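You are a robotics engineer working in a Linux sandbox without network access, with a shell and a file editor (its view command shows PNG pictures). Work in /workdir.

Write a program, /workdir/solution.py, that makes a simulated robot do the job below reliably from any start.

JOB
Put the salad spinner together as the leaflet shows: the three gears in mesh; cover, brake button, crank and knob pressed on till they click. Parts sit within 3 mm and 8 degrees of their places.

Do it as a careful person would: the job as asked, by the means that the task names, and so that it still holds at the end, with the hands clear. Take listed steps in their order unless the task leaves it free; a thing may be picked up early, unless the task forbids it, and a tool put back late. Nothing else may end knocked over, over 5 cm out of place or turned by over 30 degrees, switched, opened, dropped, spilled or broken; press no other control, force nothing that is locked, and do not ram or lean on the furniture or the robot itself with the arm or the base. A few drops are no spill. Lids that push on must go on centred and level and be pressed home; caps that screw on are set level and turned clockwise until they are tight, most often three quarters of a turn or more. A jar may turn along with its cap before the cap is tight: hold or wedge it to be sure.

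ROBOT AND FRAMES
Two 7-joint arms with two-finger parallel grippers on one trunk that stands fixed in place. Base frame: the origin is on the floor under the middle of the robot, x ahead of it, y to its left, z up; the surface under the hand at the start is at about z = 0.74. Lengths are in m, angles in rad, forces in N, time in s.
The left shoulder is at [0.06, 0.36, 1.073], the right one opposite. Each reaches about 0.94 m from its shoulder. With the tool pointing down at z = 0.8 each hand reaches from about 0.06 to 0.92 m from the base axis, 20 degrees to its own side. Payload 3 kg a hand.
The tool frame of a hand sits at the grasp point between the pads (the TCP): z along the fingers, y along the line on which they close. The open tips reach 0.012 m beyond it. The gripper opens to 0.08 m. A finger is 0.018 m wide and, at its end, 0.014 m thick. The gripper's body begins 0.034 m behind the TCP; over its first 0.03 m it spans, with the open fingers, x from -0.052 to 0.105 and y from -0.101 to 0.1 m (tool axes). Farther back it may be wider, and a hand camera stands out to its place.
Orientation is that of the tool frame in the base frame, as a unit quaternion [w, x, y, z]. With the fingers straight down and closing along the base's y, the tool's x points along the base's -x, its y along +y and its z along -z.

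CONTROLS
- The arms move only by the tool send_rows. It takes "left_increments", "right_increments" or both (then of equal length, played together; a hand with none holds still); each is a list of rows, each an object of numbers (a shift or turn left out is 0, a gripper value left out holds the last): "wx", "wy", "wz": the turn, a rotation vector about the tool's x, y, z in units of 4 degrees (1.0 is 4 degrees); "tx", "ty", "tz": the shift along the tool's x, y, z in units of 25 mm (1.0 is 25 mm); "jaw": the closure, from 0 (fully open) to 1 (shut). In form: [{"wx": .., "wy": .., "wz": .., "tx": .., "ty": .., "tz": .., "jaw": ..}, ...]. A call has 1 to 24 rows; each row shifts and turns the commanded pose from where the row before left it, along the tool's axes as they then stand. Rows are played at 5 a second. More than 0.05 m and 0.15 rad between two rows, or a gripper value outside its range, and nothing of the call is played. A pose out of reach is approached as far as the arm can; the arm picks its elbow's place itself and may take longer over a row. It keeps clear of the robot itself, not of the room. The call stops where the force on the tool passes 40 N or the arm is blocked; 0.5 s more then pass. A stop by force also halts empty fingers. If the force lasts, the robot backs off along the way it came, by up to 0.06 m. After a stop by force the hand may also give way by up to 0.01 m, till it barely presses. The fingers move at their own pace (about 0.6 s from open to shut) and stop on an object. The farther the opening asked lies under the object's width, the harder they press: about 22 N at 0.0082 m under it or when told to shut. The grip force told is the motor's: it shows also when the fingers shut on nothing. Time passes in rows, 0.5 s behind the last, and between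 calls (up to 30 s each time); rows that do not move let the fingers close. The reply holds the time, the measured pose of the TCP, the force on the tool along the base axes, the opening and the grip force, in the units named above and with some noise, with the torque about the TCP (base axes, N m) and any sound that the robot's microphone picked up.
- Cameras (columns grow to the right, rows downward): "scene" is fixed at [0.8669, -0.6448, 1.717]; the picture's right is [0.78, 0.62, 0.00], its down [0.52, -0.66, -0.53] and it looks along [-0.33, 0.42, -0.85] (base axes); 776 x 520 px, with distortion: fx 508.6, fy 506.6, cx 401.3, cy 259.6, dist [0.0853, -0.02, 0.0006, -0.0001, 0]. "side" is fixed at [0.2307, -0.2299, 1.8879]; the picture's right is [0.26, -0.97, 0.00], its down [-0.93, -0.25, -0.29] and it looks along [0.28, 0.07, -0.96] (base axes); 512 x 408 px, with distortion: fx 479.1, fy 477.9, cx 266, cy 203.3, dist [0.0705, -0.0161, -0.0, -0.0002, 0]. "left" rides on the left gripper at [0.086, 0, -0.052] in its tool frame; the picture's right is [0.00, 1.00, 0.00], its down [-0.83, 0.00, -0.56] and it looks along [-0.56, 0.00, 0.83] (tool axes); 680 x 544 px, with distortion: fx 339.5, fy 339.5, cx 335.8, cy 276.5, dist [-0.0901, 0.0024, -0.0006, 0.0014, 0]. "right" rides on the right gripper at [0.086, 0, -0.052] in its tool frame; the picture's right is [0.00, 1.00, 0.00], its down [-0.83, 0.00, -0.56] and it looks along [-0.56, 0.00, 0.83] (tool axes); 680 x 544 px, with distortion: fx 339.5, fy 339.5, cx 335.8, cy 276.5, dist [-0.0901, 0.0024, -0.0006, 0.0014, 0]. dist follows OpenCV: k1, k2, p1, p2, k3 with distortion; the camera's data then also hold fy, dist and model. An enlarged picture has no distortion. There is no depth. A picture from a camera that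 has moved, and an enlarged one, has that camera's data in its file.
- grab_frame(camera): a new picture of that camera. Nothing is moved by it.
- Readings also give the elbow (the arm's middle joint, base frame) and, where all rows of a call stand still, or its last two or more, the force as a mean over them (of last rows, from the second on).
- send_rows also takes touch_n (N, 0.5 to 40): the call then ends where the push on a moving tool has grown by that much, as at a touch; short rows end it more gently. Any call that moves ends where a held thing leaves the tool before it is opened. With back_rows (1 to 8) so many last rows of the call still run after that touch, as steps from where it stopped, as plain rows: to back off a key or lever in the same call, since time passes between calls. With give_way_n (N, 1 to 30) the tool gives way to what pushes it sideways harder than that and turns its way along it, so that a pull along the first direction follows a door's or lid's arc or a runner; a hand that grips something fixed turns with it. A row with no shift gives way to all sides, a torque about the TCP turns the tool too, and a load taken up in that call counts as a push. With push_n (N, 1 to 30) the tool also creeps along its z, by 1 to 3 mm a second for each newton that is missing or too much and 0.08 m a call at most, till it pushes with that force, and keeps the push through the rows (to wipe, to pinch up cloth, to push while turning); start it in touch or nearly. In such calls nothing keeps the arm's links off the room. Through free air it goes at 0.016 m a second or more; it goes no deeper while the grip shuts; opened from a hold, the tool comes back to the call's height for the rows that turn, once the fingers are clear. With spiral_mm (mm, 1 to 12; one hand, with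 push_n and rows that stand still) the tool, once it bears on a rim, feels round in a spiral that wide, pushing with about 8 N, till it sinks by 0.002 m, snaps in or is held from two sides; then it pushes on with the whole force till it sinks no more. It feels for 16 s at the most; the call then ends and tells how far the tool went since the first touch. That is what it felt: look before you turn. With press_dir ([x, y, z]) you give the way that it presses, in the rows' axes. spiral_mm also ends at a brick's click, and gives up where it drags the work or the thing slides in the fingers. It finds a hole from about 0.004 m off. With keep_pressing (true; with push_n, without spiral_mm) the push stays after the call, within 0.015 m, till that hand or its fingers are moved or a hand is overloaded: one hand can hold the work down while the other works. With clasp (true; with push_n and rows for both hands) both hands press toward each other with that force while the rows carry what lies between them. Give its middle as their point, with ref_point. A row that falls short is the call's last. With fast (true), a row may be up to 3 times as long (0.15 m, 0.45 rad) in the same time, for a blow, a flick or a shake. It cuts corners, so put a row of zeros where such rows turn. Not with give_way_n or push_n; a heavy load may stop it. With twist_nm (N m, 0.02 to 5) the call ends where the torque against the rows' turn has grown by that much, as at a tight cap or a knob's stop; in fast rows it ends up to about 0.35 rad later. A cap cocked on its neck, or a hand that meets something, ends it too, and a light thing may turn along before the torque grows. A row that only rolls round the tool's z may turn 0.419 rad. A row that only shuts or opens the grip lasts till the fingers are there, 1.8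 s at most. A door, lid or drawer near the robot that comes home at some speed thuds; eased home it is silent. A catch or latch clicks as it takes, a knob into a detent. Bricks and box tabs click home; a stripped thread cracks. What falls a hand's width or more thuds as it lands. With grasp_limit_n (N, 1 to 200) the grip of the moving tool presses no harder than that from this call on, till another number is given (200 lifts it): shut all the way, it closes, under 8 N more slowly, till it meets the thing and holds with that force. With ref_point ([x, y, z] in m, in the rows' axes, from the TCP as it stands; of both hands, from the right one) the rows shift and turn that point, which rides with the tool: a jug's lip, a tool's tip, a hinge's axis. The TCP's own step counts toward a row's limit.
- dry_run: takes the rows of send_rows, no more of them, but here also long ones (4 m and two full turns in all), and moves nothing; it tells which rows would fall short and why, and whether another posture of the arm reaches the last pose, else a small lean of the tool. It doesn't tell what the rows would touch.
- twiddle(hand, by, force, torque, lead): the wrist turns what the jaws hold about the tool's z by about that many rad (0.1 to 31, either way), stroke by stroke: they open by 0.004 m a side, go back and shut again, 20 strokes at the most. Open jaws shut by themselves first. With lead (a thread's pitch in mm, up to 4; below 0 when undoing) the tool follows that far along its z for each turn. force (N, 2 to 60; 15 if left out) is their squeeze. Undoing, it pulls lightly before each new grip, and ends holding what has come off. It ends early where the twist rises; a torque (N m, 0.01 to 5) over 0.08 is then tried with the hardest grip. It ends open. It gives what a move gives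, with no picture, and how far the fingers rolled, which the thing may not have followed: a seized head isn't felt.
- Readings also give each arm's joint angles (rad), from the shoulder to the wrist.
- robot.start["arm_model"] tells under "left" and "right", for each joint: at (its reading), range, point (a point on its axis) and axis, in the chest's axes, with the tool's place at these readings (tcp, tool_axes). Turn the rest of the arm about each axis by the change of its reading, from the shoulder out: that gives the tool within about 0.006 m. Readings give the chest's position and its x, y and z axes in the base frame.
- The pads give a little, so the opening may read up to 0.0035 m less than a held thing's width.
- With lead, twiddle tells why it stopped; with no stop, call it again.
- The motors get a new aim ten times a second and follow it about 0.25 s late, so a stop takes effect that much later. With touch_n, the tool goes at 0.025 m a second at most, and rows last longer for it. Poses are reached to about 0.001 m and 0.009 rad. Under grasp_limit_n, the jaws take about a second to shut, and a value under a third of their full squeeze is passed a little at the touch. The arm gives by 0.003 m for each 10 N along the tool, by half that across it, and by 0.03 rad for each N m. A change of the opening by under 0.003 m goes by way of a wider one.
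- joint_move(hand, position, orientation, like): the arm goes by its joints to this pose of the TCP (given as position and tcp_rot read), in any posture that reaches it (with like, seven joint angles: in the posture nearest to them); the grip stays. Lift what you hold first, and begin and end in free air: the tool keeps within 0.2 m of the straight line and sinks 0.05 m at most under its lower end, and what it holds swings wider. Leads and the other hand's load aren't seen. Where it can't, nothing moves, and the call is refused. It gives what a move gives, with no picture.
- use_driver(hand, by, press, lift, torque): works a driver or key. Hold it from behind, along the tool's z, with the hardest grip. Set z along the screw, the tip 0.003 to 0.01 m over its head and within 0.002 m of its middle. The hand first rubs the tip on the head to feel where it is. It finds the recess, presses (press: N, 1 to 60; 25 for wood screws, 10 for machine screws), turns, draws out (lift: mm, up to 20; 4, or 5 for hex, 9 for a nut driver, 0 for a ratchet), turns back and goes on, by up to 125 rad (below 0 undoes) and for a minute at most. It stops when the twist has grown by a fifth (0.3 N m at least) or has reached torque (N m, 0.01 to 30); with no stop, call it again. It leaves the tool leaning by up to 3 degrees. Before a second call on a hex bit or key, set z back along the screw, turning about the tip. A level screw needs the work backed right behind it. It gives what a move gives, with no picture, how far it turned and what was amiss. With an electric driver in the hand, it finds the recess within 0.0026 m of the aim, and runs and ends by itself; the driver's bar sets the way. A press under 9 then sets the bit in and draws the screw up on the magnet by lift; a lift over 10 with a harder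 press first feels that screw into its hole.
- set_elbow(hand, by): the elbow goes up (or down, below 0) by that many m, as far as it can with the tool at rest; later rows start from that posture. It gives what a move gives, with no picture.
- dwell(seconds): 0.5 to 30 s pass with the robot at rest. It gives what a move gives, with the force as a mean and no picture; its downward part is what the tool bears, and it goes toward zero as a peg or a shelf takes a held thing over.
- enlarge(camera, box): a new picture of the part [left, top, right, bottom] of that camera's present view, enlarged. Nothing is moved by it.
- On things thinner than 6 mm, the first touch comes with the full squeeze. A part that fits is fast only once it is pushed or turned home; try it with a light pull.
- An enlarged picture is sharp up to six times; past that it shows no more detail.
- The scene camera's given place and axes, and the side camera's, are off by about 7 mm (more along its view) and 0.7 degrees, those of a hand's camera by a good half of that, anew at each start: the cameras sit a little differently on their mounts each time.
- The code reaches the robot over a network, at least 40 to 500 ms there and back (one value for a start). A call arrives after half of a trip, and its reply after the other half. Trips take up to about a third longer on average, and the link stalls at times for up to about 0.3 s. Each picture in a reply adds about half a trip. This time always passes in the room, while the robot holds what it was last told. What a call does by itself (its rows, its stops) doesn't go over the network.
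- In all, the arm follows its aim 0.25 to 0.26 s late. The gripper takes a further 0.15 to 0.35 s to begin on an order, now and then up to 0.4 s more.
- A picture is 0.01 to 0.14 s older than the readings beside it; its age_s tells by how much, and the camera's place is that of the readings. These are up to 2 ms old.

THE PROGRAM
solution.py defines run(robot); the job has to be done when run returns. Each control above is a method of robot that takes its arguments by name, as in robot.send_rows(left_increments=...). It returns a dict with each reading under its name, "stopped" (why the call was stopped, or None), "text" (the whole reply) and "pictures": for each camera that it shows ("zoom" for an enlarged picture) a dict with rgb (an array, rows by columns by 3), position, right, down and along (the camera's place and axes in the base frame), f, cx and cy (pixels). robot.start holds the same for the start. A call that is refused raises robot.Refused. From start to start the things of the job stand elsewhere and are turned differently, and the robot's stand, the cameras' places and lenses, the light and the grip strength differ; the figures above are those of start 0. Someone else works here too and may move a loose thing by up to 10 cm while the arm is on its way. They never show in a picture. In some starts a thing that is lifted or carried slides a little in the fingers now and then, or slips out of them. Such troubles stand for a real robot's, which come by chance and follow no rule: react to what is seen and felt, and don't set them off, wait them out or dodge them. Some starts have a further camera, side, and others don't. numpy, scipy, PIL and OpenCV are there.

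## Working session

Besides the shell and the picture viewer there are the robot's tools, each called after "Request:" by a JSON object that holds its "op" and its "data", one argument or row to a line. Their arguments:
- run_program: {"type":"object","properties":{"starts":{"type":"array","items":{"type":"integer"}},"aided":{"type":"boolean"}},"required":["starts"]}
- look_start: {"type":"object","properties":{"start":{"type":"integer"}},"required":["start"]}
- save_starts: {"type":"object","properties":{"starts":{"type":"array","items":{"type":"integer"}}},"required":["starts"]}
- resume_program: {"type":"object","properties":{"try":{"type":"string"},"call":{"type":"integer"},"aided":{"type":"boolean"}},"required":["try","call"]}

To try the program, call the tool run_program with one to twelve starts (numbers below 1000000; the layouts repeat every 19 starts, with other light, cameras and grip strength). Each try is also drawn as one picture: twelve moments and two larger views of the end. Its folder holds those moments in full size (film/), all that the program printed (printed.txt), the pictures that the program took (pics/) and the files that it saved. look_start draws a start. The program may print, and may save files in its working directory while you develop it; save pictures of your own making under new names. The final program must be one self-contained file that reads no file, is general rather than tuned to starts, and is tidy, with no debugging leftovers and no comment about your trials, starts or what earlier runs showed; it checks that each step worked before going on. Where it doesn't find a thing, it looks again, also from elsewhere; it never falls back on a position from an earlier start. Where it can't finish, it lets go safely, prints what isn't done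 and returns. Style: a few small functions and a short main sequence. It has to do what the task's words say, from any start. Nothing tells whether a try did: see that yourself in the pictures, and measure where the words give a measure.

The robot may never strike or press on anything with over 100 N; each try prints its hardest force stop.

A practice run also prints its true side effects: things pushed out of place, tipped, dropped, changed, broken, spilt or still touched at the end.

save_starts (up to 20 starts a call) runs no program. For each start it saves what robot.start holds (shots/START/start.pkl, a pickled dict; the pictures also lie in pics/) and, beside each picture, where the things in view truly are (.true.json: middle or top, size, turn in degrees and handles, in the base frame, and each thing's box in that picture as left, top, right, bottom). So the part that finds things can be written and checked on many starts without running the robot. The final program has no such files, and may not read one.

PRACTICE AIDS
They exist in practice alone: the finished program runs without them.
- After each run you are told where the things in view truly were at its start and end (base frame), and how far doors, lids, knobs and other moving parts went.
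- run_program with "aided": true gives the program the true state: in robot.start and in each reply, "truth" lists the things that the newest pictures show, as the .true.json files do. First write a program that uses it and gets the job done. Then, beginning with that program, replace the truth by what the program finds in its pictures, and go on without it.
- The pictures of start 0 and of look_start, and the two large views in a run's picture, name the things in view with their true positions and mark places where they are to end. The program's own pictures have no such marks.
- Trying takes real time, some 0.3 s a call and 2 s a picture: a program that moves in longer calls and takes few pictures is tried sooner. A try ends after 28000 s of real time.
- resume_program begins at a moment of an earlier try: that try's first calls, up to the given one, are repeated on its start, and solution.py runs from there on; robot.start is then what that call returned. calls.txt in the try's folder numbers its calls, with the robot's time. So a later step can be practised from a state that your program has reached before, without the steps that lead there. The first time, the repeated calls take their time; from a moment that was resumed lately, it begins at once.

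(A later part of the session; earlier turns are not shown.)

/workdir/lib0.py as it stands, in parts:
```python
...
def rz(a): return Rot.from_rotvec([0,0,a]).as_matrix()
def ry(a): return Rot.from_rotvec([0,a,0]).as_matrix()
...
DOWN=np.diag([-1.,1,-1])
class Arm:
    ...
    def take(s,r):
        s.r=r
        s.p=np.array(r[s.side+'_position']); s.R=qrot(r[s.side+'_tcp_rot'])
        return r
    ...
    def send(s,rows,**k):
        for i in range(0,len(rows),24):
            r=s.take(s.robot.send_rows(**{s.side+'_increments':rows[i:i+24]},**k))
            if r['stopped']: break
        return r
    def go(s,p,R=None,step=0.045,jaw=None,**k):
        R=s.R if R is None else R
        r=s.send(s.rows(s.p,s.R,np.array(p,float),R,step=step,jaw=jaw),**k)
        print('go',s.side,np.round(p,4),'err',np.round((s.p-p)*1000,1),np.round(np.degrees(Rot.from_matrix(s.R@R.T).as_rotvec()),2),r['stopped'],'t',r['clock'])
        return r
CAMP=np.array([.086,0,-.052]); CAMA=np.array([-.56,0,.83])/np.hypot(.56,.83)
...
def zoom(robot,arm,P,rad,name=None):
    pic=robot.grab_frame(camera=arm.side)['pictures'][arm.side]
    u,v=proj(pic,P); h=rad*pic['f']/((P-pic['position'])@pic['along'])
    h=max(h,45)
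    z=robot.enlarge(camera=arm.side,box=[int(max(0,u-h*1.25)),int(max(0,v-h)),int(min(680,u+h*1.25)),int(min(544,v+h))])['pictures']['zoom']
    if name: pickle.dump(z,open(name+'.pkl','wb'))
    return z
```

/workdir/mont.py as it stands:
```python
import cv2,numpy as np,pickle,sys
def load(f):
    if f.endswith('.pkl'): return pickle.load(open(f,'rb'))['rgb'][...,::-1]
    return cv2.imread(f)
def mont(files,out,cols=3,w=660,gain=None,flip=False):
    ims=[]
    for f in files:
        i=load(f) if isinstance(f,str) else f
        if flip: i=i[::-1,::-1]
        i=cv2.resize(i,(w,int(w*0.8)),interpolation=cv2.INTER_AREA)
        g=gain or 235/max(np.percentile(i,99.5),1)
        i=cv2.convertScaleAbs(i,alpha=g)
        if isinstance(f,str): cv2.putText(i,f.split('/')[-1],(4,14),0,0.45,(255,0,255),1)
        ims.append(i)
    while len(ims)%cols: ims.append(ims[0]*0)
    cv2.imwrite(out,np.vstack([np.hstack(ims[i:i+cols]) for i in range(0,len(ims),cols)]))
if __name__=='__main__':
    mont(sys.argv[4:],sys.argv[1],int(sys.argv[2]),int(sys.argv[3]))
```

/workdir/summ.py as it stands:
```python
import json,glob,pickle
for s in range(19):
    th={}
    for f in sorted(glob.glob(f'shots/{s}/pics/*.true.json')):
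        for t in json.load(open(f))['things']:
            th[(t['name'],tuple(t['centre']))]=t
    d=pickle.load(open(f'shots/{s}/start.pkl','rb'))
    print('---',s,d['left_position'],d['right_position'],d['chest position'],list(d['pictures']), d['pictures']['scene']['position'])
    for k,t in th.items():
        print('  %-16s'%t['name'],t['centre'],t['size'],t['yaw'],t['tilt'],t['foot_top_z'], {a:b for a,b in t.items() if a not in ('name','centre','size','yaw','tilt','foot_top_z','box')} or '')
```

View /workdir/v/a.png

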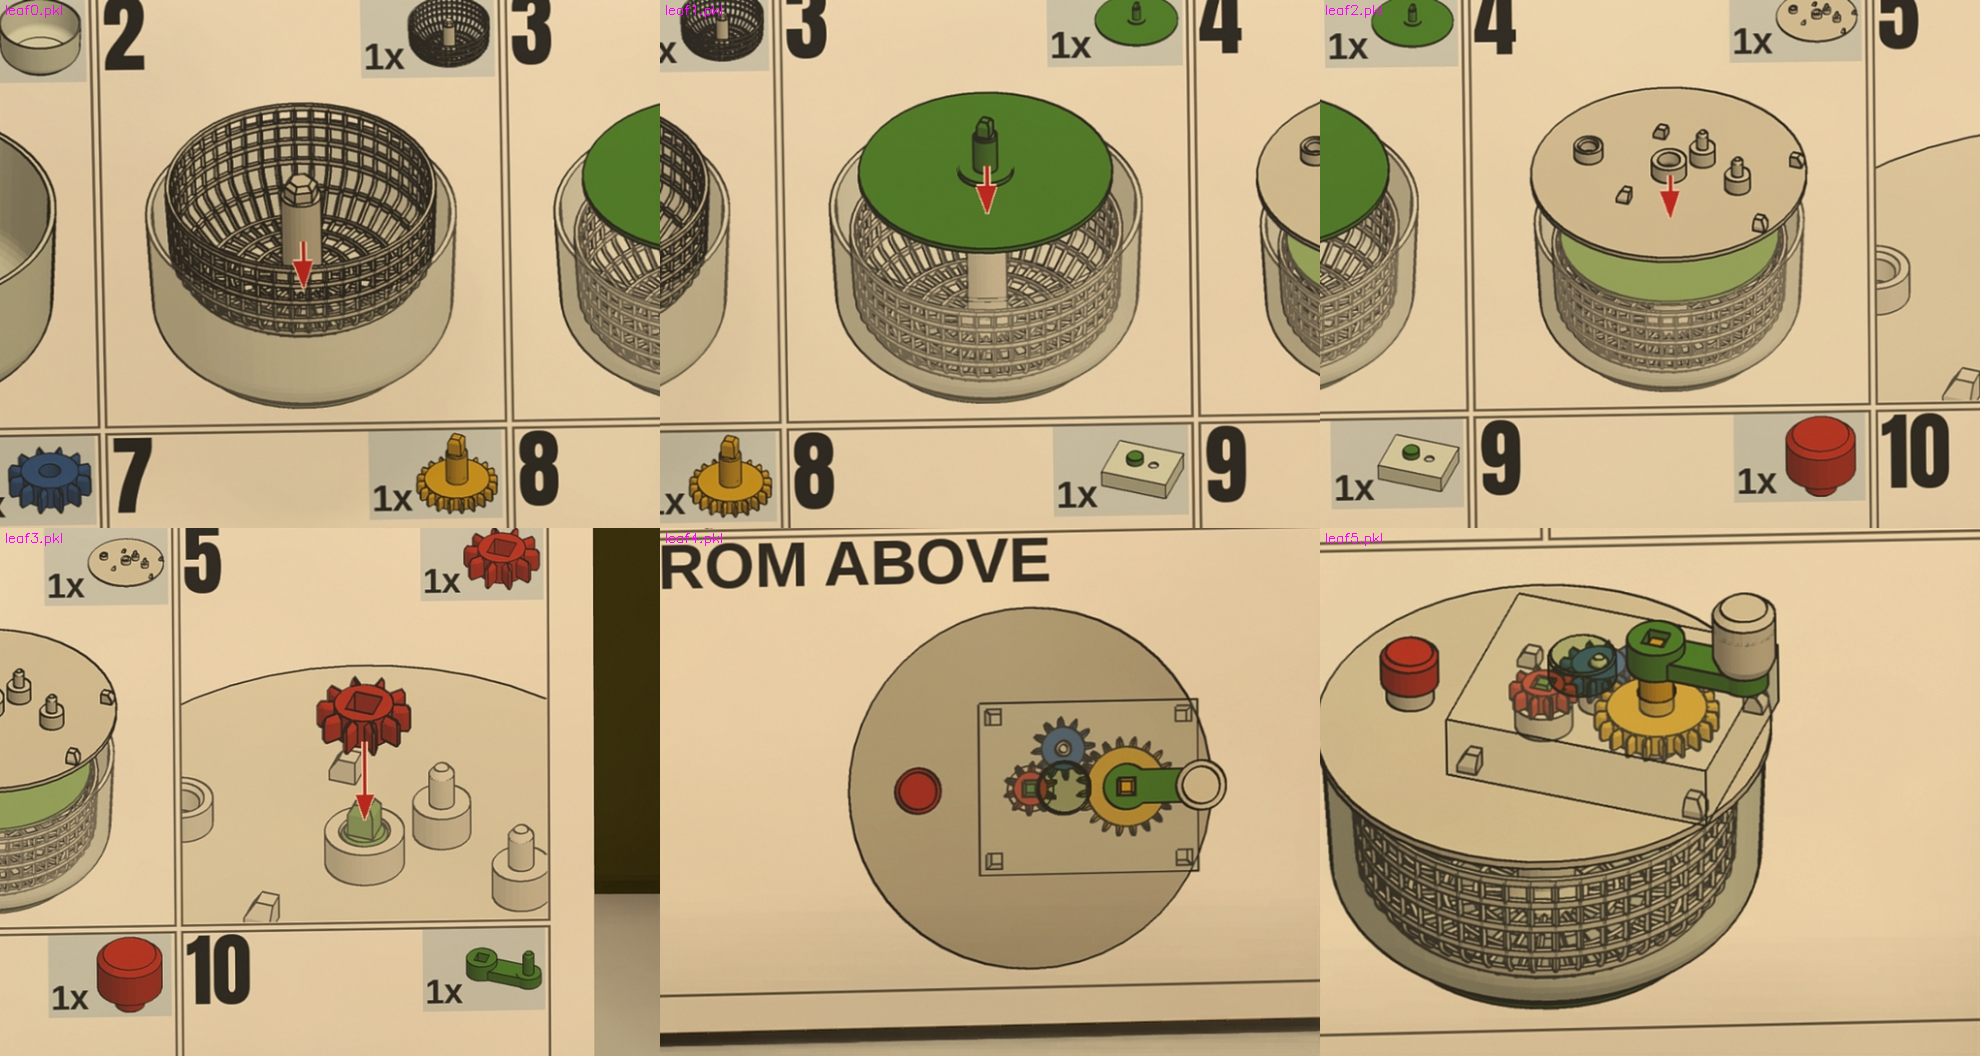

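View /workdir/v/b.png

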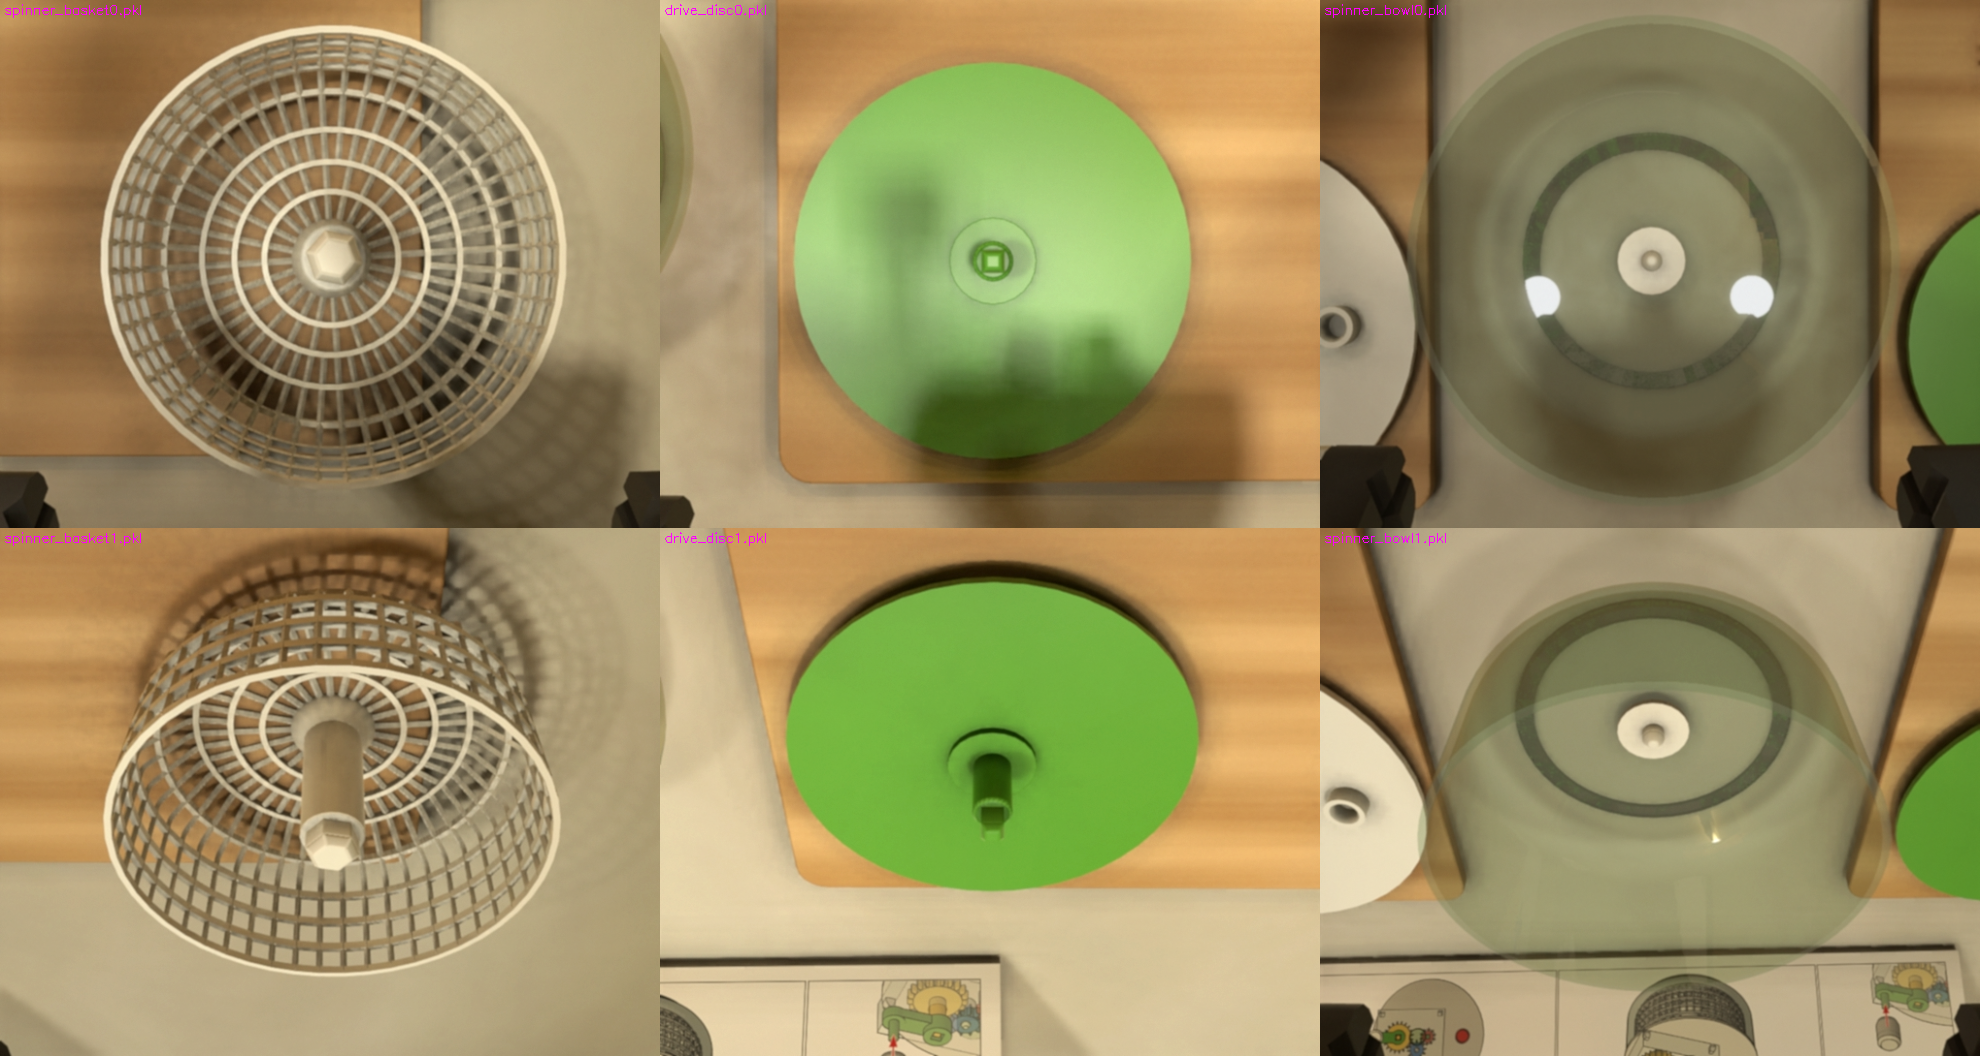

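View /workdir/v/c.png

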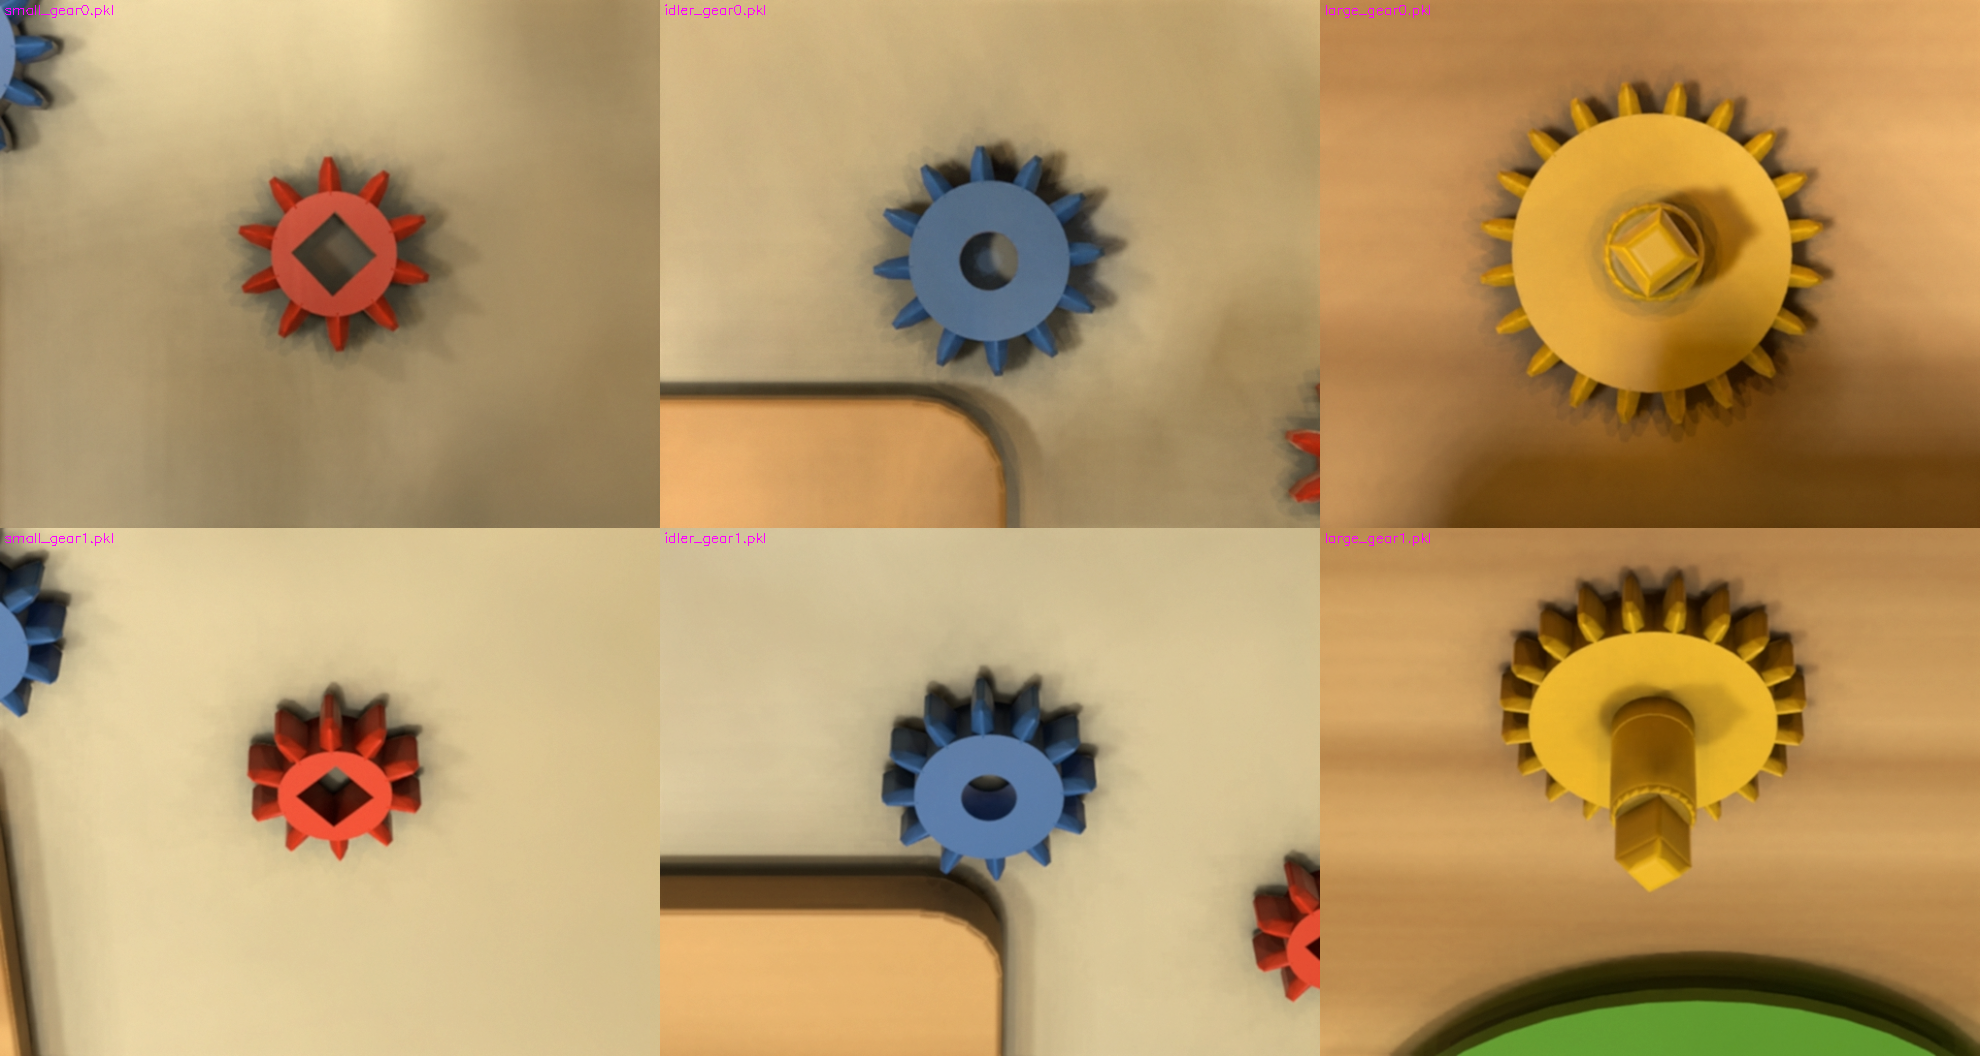

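View /workdir/v/d.png

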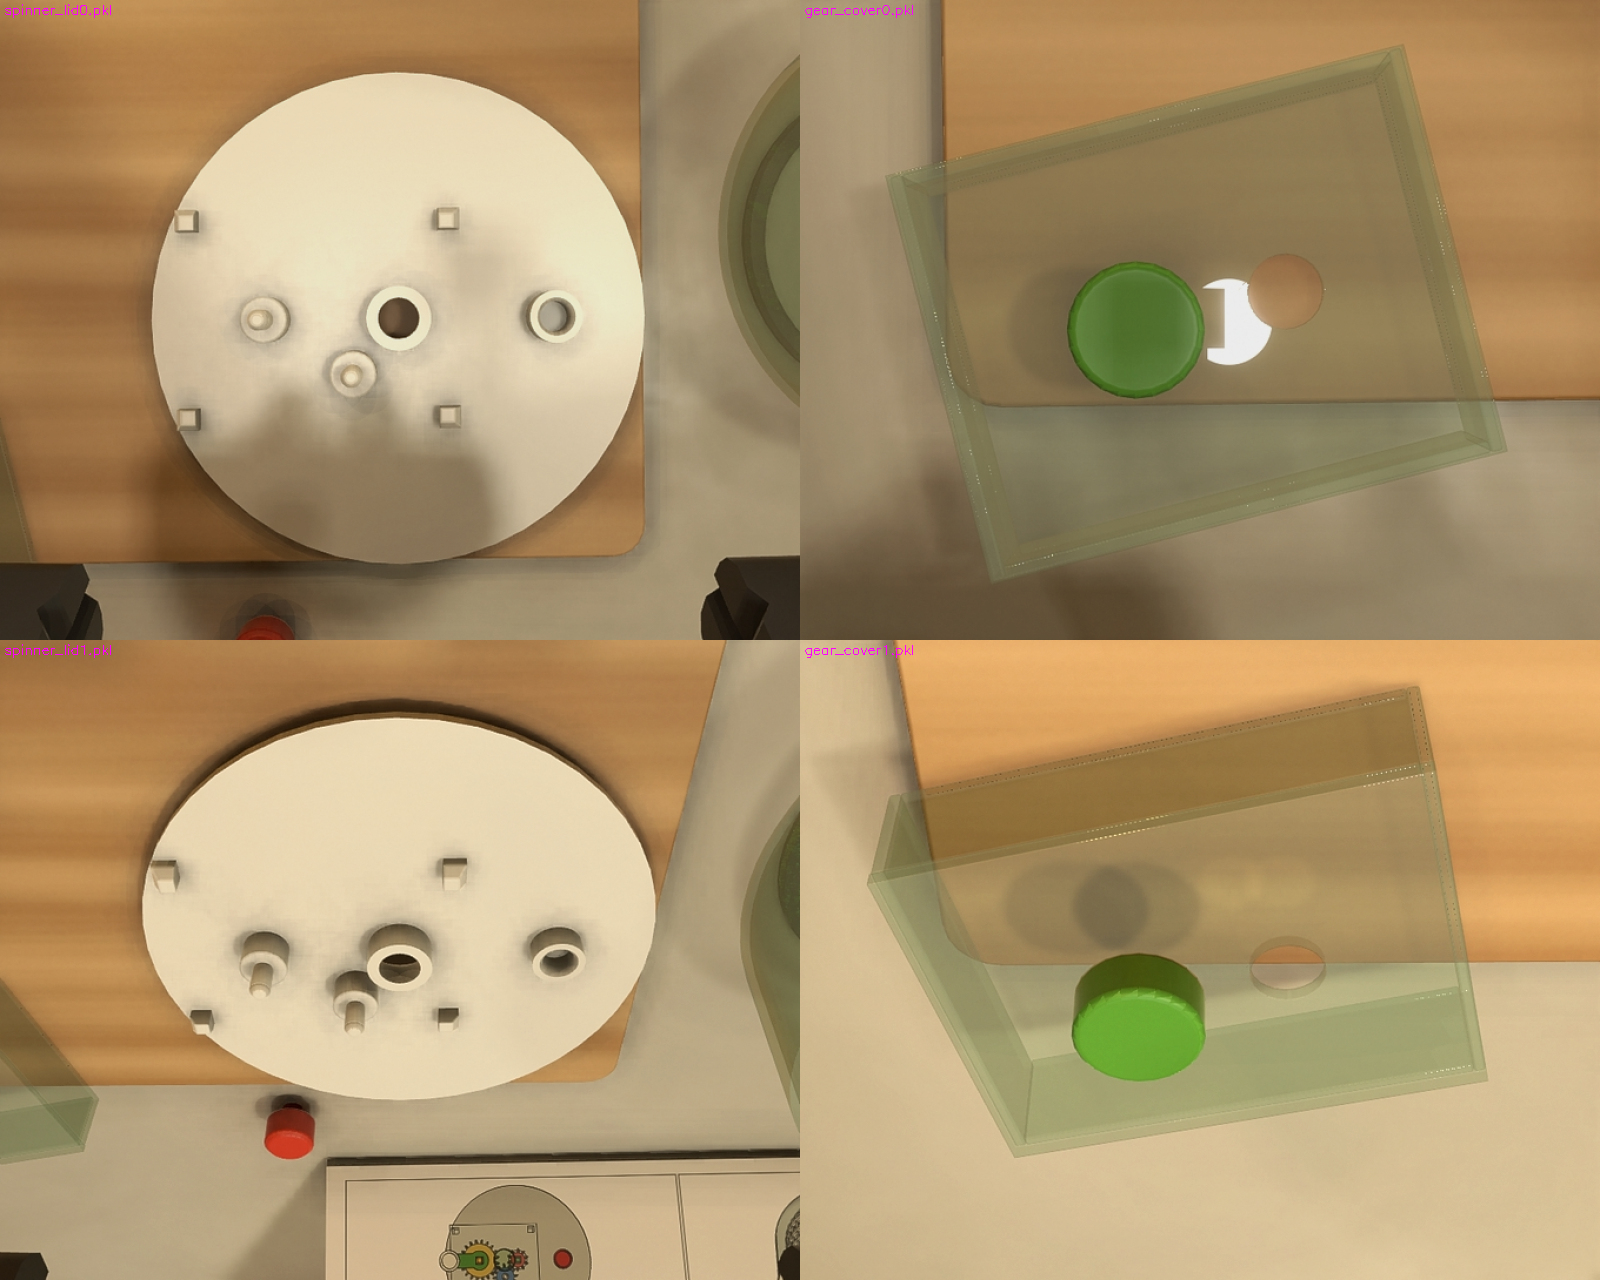

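View /workdir/v/e.png

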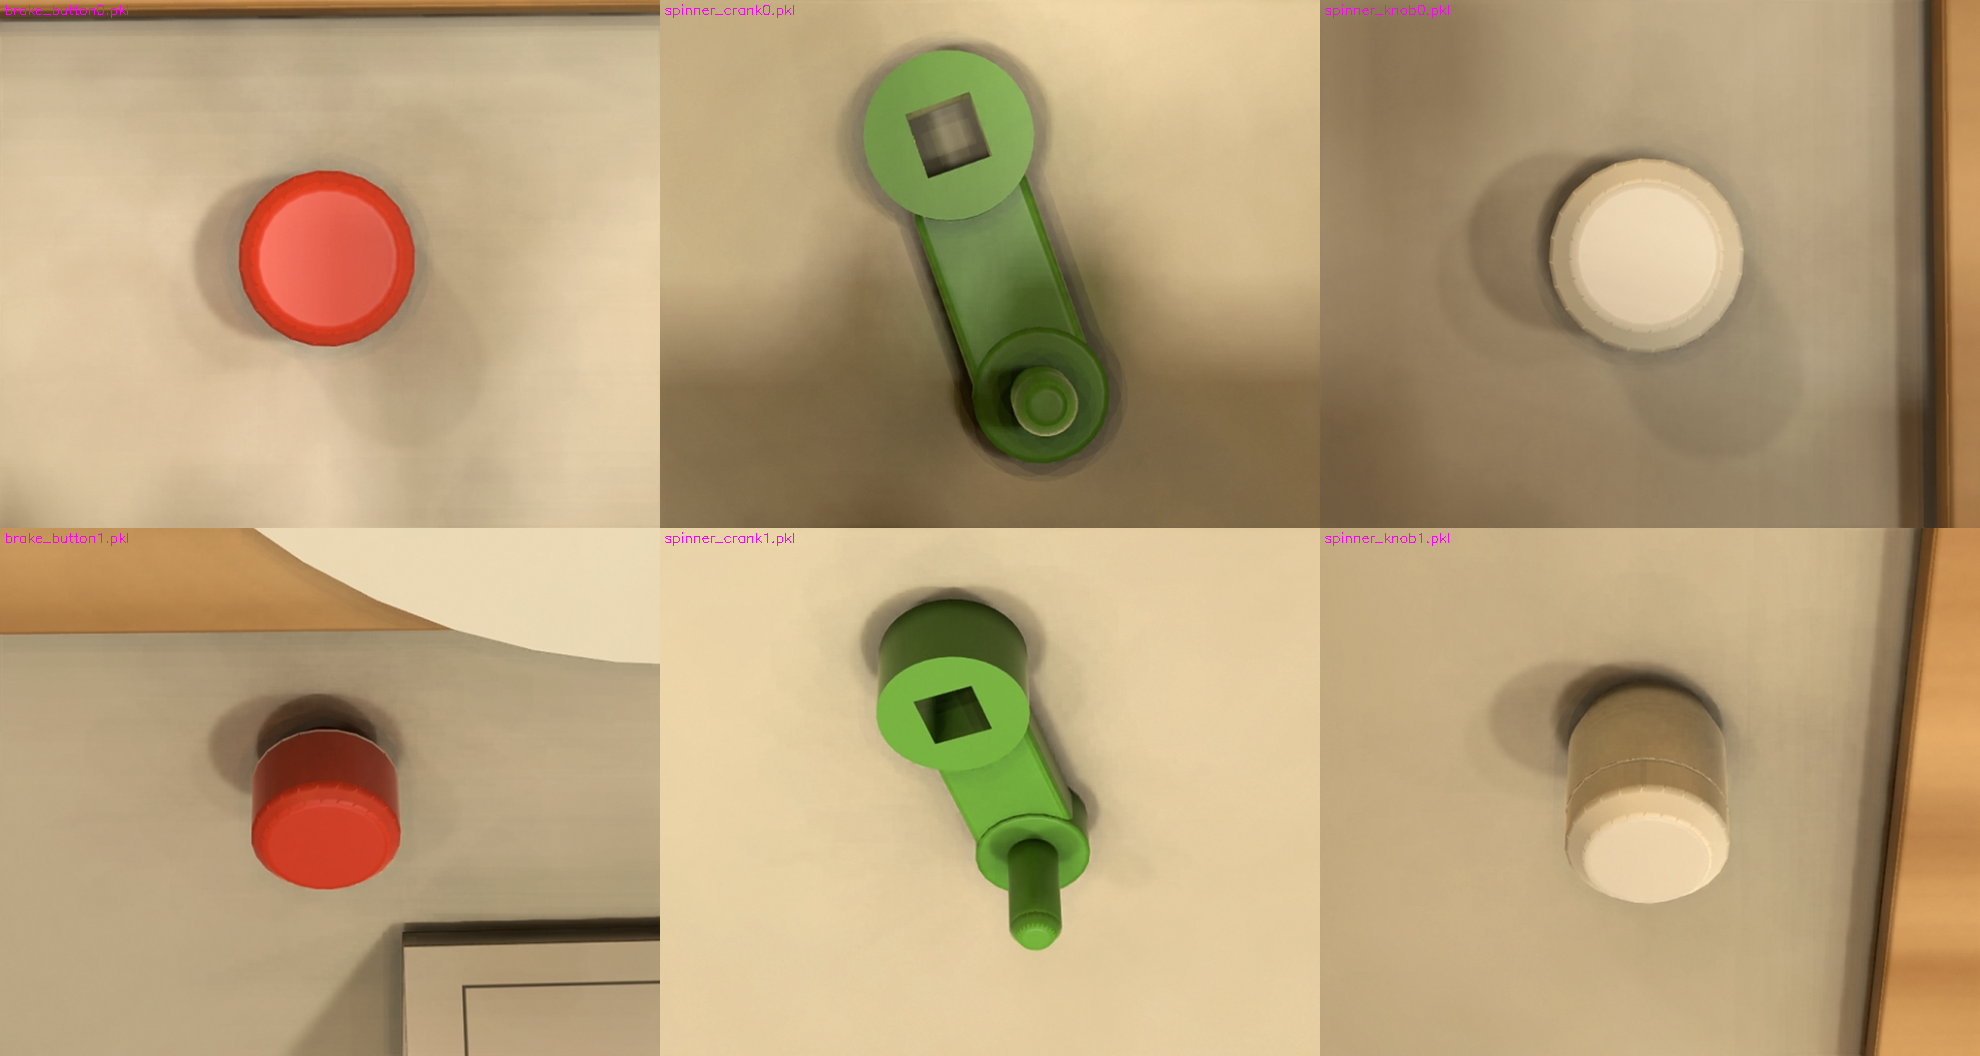

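```bash
cd /workdir
cat lib0.py > solution.py; cat >> solution.py <<'E'
def run(robot):
    T={t['name']:t for t in robot.start['truth']}
    L=Arm(robot,'left'); R=Arm(robot,'right')
    r=L.go([0.45,0.42,1.08],DOWN)
    p0=R.p.copy()
    def show(tag,r):
        print(tag,np.round((np.array(r['right_position'])-p0)*1000,1),r['right_tcp_rot'],r['right_wrist_force'],r['right_ft_torque'],r['clock'])
    show('move',R.send([{'tz':1.5}]*3))
    for i in range(4): show('dwell',robot.dwell(seconds=0.5))
    for i in range(3): show('zero',R.send([{'tz':0}]))
    for i in range(6): show('x-0.25',R.send([{'tx':0.01}]))
    for i in range(4): show('y+0.5',R.send([{'ty':0.02},{},{}]))
    for i in range(4): show('z-1',R.send([{'tz':0.04},{},{}]))
    show('move',R.send([{'ty':-1.5}]*3+[{}]*3))
    for i in range(2): show('dwell',robot.dwell(seconds=0.5))
    show('move',R.send([{'ty':1.5}]*3+[{}]*3))
    for i in range(2): r=robot.dwell(seconds=0.5);show('dwell',r)
    print(r['text'])
    print(robot.dry_run(right_increments=[{'tx':-20}])['text'])
    print(robot.dry_run(right_increments=[{'tx':-2}]))
    R.take(r)
    for arm,n in ((R,'spinner lid'),(L,'drive disc')):
        c=np.array(T[n]['centre'])
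        for k,(tilt,yaw,d) in enumerate(((30,0,.24),(0,0,.24),(-20,0,.26),(0,60,.24),(0,-60,.24),(10,110,.2),(10,-110,.2))):
            Rt=rz(np.radians(yaw))@ry(np.radians(tilt))@DOWN
            p=c-Rt@CAMA*d-Rt@CAMP
            arm.go(p,Rt); arm.take(robot.dwell(seconds=0.5))
            z=zoom(robot,arm,c,0.095,f'{arm.side}{k}')
            z=zoom(robot,arm,c+[0,0,0.01],0.035,f'{arm.side}{k}z')
            if yaw: arm.go(arm.p,ry(0.2)@DOWN)
        arm.go([0.45,0.42 if arm is L else -0.42,1.08],DOWN)
    # look at the left gripper from the right
    L.go([0.5,0.15,0.95],DOWN)
    for k,yaw in enumerate((90,30)):
        Rt=rz(np.radians(yaw))@ry(np.radians(-50))@DOWN
        c=L.p+[0,0,0.04]
        R.go(c-Rt@CAMA*0.36-Rt@CAMP,Rt); robot.dwell(seconds=0.5)
        zoom(robot,R,c,0.13,f'grip{k}')
        zoom(robot,R,L.p+[0,0,0.01],0.05,f'grip{k}z')
E
```

```text
(no output)
```

Request:
{"op": "run_program", "data": {
  "starts": [3],
  "aided": true
}}

```text
start 3: the program ran to its end; ended at 135 s after 138 calls; force stops 0; side effects: none; picture: runs/004_start3/film.png
truly, at the start (base frame, m): spinner bowl middle [0.546, -0.044, 0.784], turned -89.0 degrees; spinner basket middle [0.584, 0.362, 0.786], turned -132.0 degrees; drive disc middle [0.584, 0.141, 0.775], turned -90.0 degrees; spinner lid middle [0.575, -0.237, 0.768], turned -90.0 degrees; small gear middle [0.412, 0.449, 0.744], turned -47.0 degrees; idler gear middle [0.385, 0.397, 0.745], turned 89.0 degrees; large gear middle [0.451, 0.133, 0.772], turned -144.0 degrees; gear cover middle [0.645, -0.428, 0.771], turned 104.0 degrees; brake button middle [0.696, -0.287, 0.751], turned -25.0 degrees; spinner crank middle [0.363, -0.033, 0.753], turned 19.0 degrees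; spinner knob middle [0.518, -0.522, 0.754], turned -57.0 degrees; prep board middle [0.534, 0.231, 0.746], turned -90.0 degrees; prep board middle [0.533, -0.316, 0.746], turned -90.0 degrees; spinner leaflet middle [0.828, -0.062, 0.873], turned -89.0 degrees
truly, at the end (base frame, m): spinner bowl middle [0.546, -0.044, 0.784], turned -89.0 degrees; spinner basket middle [0.584, 0.362, 0.786], turned -132.0 degrees; drive disc middle [0.584, 0.141, 0.775], turned -90.0 degrees; spinner lid middle [0.575, -0.237, 0.768], turned -90.0 degrees; small gear middle [0.412, 0.449, 0.744], turned -47.0 degrees; idler gear middle [0.385, 0.397, 0.745], turned 89.0 degrees; large gear middle [0.451, 0.133, 0.772], turned -144.0 degrees; gear cover middle [0.645, -0.428, 0.771], turned 104.0 degrees; brake button middle [0.696, -0.287, 0.751], turned -25.0 degrees; spinner crank middle [0.363, -0.033, 0.753], turned 19.0 degrees; spinner knob middle [0.518, -0.522, 0.754], turned -57.0 degrees; prep board middle [0.534, 0.231, 0.746], turned -90.0 degrees; spinner leaflet middle [0.828, -0.062, 0.873], turned -89.0 degrees
193, 0.265], 'yaw': -89.0, 'tilt': 0, 'foot_top_z': [0.74, 1.005]}, {'name': 'prep board', 'centre': [0.534, 0.231, 0.746], 'size': [0.336, 0.262, 0.012], 'yaw': -90.0, 'tilt': 0, 'foot_top_z': [0.74, 0.752]}], 'pictures': {}}
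go right [ 0.6067 -0.237   0.9194] err [-0.2 -2.3 -0.7] [ 0.22  0.13 -0.06] None t 35.2
go right [ 0.5268 -0.237   0.915 ] err [-0.1  0.   1.2] [-0.34 -0.34  0.  ] None t 38.7
go right [ 0.4632 -0.237   0.9013] err [ 0.2 -3.   0.3] [ 0.   -0.17  0.  ] None t 42.0
go right [ 0.5509 -0.2788  0.915 ] err [-0.4  1.2 -1.4] [0.1  0.06 0.16] None t 46.3
go right [ 0.5505 -0.2773  0.9136] err [ 0.2 -0.7 -0.4] [-0.14  0.25 -0.22] None t 50.5
go right [ 0.5509 -0.1952  0.915 ] err [-0.8  0.8  1.1] [ 0.13 -0.47  0.25] None t 52.9
go right [ 0.55   -0.1945  0.9159] err [ 1.1 -0.2  0.4] [0.14 0.13 0.22] None t 57.1
go right [ 0.577  -0.2424  0.8846] err [-1.1 -1.4  0.6] [-0.09  0.24 -0.24] None t 60.8
go right [ 0.5759 -0.2438  0.8852] err [ 0.   0.7 -0.8] [ 0.09 -0.21 -0.24] None t 66.3
go right [ 0.577  -0.2316  0.8846] err [-0.2  0.2 -0.5] [-0.07  0.29  0.08] None t 69.8
go right [ 0.5768 -0.2316  0.884 ] err [0.3 0.1 0.5] [-0.21 -0.21  0.25] None t 75.2
go right [ 0.45 -0.42  1.08] err [-1.6  2.2 -1.7] [ 0.11 -0.11 -0.11] None t 77.2
go left [0.6157 0.141  0.9264] err [-1.5  0.4 -3.6] [0.14 0.27 0.08] None t 79.5
go left [0.5358 0.141  0.922 ] err [ 0.6 -0.3  1.6] [ 0.23 -0.11 -0.23] None t 83.0
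go left [0.4722 0.141  0.9083] err [0.1 0.7 1. ] [-0.06 -0.17  0.34] None t 86.4
go left [0.5599 0.0992 0.922 ] err [-1.6 -1.8 -0.8] [ 0.06 -0.1   0.  ] None t 90.8
go left [0.5583 0.0975 0.9214] err [1.  0.7 0.1] [0.   0.47 0.  ] None t 95.1
go left [0.5599 0.1828 0.922 ] err [ 0.4 -0.1 -0.1] [-0.06 -0.1  -0.  ] None t 97.3
go left [0.5603 0.1829 0.922 ] err [-0.7 -0.3 -0.7] [-0.01  0.02 -0.11] None t 101.6
go left [0.586  0.1356 0.8916] err [0.9 0.9 0.1] [-0.07  0.12  0.18] None t 105.0
go left [0.5867 0.136  0.8916] err [0.1 0.2 0.5] [ 0.01 -0.21  0.11] None t 110.6
go left [0.586  0.1464 0.8916] err [-0.5  0.1  0. ] [ 0.05 -0.03 -0.29] None t 114.0
go left [0.5855 0.1463 0.8917] err [ 0.  -0.5 -0.5] [0.   0.02 0.  ] None t 119.5
go left [0.45 0.42 1.08] err [0.8 0.  0. ] [-0.23  0.11 -0.11] None t 121.8
go left [0.5  0.15 0.95] err [2.2 2.2 0.7] [0.11 0.11 0.  ] None t 124.6
go right [ 0.5022 -0.1107  1.0607] err [ 0.4 -0.7  1.9] [-0.24  0.11 -0.04] None t 127.9
go right [0.2745 0.0207 1.0607] err [ 1.1 -2.2 -1.2] [ 0.02  0.06 -0.19] None t 132.8
```

```bash
cd /workdir; head -62 runs/004_start3/printed.txt | cut -c1-420; python3 -c "
from mont import *
d='runs/004_start3/'
mont([d+f'grip{k}{z}.pkl' for k in (0,1) for z in ('','z')],'v/a.png',2,700,flip=True)"
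```

```text
go left [0.45 0.42 1.08] err [1.2 0.6 0.3] [-0.11 -0.23 -0.11] None t 1.8
move [   0.2    0.9 -113.2] [-0.001, 0.0, 1.0, 0.0] [-0.1, 0.9, 0.2] [-0.03, 0.0, -0.01] 3.1
dwell [   0.3    0.6 -113.2] [0.0, 0.0, 1.0, 0.0] [0.1, 0.4, 0.3] [0.01, 0.0, -0.02] 4.2
dwell [   0.3    0.6 -113.2] [0.0, 0.0, 1.0, 0.0] [0.4, -0.9, 0.4] [0.0, 0.01, -0.02] 5.4
dwell [   0.3    0.6 -113.2] [0.0, 0.0, 1.0, 0.0] [0.3, -1.0, 0.4] [-0.01, 0.02, 0.03] 6.5
dwell [   0.3    0.6 -113.2] [0.0, 0.0, 1.0, 0.0] [-0.1, 0.3, -0.2] [-0.01, 0.0, 0.0] 7.6
zero [   0.3    0.6 -113.2] [0.0, 0.0, 1.0, 0.0] [1.0, 0.4, -0.5] [0.0, 0.04, 0.02] 8.5
zero [   0.3    0.6 -113.2] [0.0, 0.0, 1.0, 0.0] [0.0, -0.6, 0.6] [-0.01, 0.01, 0.01] 9.3
zero [   0.3    0.6 -113.2] [0.0, 0.0, 1.0, 0.0] [-0.9, 0.9, 0.3] [-0.05, 0.04, -0.03] 10.2
x-0.25 [   0.3    0.6 -113.2] [0.0, 0.0, 1.0, 0.0] [-1.1, -0.2, -0.3] [0.03, -0.01, -0.03] 11.0
x-0.25 [  -0.4    0.  -112.7] [0.0, 0.001, 1.0, 0.0] [0.2, -0.7, 0.2] [0.01, 0.05, 0.01] 11.8
x-0.25 [-3.000e-01  1.000e-01 -1.129e+02] [0.0, 0.0, 1.0, 0.0] [0.5, -0.8, 0.6] [-0.02, 0.01, 0.01] 12.7
x-0.25 [-3.000e-01  1.000e-01 -1.129e+02] [0.0, 0.0, 1.0, 0.0] [1.0, 0.5, -0.4] [-0.01, -0.03, 0.0] 13.5
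x-0.25 [  -1.2    0.4 -112.7] [0.0, 0.0, 1.0, 0.0] [0.5, 1.0, -0.3] [-0.02, 0.05, 0.01] 14.3
x-0.25 [  -1.1    0.4 -112.8] [0.0, 0.0, 1.0, 0.0] [-0.4, 0.7, -0.3] [-0.03, -0.02, 0.02] 15.2
y+0.5 [  -1.1    0.4 -112.8] [0.0, 0.0, 1.0, 0.0] [-0.2, 0.0, 0.3] [0.0, 0.02, 0.0] 16.4
y+0.5 [  -1.1    0.4 -112.8] [0.0, 0.0, 1.0, 0.0] [-0.3, -0.3, 0.8] [0.0, 0.02, -0.01] 17.7
y+0.5 [  -1.     1.5 -112.7] [0.0, 0.0, 1.0, 0.0] [-0.2, -0.6, -0.5] [-0.04, -0.04, -0.01] 18.9
y+0.5 [  -2.     1.8 -112.8] [0.0, 0.0, 1.0, 0.0] [0.6, -0.9, -0.6] [0.02, 0.01, 0.02] 20.2
z-1 [  -1.6    2.5 -113.8] [0.0, 0.0, 1.0, 0.0] [0.6, -0.3, -0.1] [0.01, -0.01, -0.02] 21.4
z-1 [  -2.1    1.8 -114.7] [0.0, 0.0, 1.0, 0.0] [-0.1, 0.1, 0.1] [-0.04, -0.01, 0.0] 22.6
z-1 [  -2.1    1.6 -115.9] [0.0, 0.0, 1.0, 0.0] [-0.7, 0.1, 0.0] [0.03, 0.03, 0.02] 23.9
z-1 [  -1.1    1.4 -116.8] [0.0, 0.0, 1.0, 0.0] [0.2, 0.0, 0.2] [0.01, 0.0, 0.01] 25.1
move [  -1.7 -110.3 -116.3] [0.0, 0.001, 1.0, 0.0] [0.0, -0.1, 0.4] [0.01, 0.0, 0.03] 27.0
dwell [  -1.7 -110.1 -116.2] [0.0, 0.0, 1.0, 0.0] [0.5, 0.9, -0.2] [-0.01, 0.03, 0.01] 28.1
dwell [  -1.7 -110.1 -116.2] [0.0, 0.0, 1.0, 0.0] [-0.3, -0.4, 0.2] [-0.04, -0.02, 0.01] 29.2
move [  -1.7    5.4 -115.8] [0.0, 0.0, 1.0, 0.0] [-0.5, -0.7, 0.1] [0.03, -0.02, 0.02] 31.1
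dwell [  -1.7    5.3 -115.7] [0.0, 0.0, 1.0, 0.0] [0.0, -0.7, -0.2] [0.01, 0.01, -0.02] 32.2
dwell [  -1.7    5.3 -115.8] [0.0, 0.0, 1.0, 0.0] [0.3, -0.5, 0.0] [-0.01, -0.02, 0.0] 33.4
clock: 33.4
left_position: [0.4512, 0.4204, 1.0804]
left_tcp_rot: [0.0, 0.0, 1.0, 0.0]
left_wrist_force: [-0.1, -0.9, -0.3]
left_mean force: [0.1, 0.17, 0.0]
left_ft_torque: [0.02, 0.05, 0.02]
left_opening: 0.0802
left_finger_force: 0.2
left_joint angles: [-0.038, -0.476, -0.105, 2.525, -0.054, 1.091, -0.108]
left_elbow: [-0.0112, 0.3658, 1.3922]
right_position: [0.4832, -0.2029, 0.9497]
right_tcp_rot: [0.0, 0.0, 1.0, 0.0]
right_wrist_force: [0.3, -0.5, 0.0]
right_mean force: [-0.02, -0.04, 0.38]
right_ft_torque: [-0.01, -0.02, 0.0]
right_opening: 0.0799
right_finger_force: 0.2
right_joint angles: [0.173, -0.098, 0.185, 2.532, 0.028, 0.707, 0.335]
right_elbow: [0.1081, -0.337, 1.3961]
chest position: [0.0, 0.0001, 1.073]
chest axes: [[1.0, 0.0, 0.0], [0.0, 1.0, 0.0], [0.0, 0.0, 1.0]]
right hand would fall short: row 1 (row 1: the arm is stretched; short by 0.135 m and 0.0 rad; no clear posture reaches the last pose from here)
{'stopped': None, 'text': 'every row is in reach', 'every row is in reach': '', 'truth': [{'name': 'spinner bowl', 'centre': [0.546, -0.044, 0.784], 'size': [0.169, 0.169, 0.088], 'yaw': -89.0, 'tilt': 0, 'foot_top_z': [0.74, 0.828]}, {'name': 'spinner basket', 'centre': [0.584, 0.362, 0.786], 'size': [0.147, 0.147, 0.068], 'yaw': -132.0, 'tilt': 0, 'foot_top_z': [0.752, 0.82]}, {'name': 'drive disc', 'centre': [0.58
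go right [ 0.6067 -0.237   0.9194] err [-0.2 -2.3 -0.7] [ 0.22  0.13 -0.06] None t 35.2
go right [ 0.5268 -0.237   0.915 ] err [-0.1  0.   1.2] [-0.34 -0.34  0.  ] None t 38.7
go right [ 0.4632 -0.237   0.9013] err [ 0.2 -3.   0.3] [ 0.   -0.17  0.  ] None t 42.0
go right [ 0.5509 -0.2788  0.915 ] err [-0.4  1.2 -1.4] [0.1  0.06 0.16] None t 46.3
go right [ 0.5505 -0.2773  0.9136] err [ 0.2 -0.7 -0.4] [-0.14  0.25 -0.22] None t 50.5
go right [ 0.5509 -0.1952  0.915 ] err [-0.8  0.8  1.1] [ 0.13 -0.47  0.25] None t 52.9
go right [ 0.55   -0.1945  0.9159] err [ 1.1 -0.2  0.4] [0.14 0.13 0.22] None t 57.1
go right [ 0.577  -0.2424  0.8846] err [-1.1 -1.4  0.6] [-0.09  0.24 -0.24] None t 60.8
go right [ 0.5759 -0.2438  0.8852] err [ 0.   0.7 -0.8] [ 0.09 -0.21 -0.24] None t 66.3
go right [ 0.577  -0.2316  0.8846] err [-0.2  0.2 -0.5] [-0.07  0.29  0.08] None t 69.8
```

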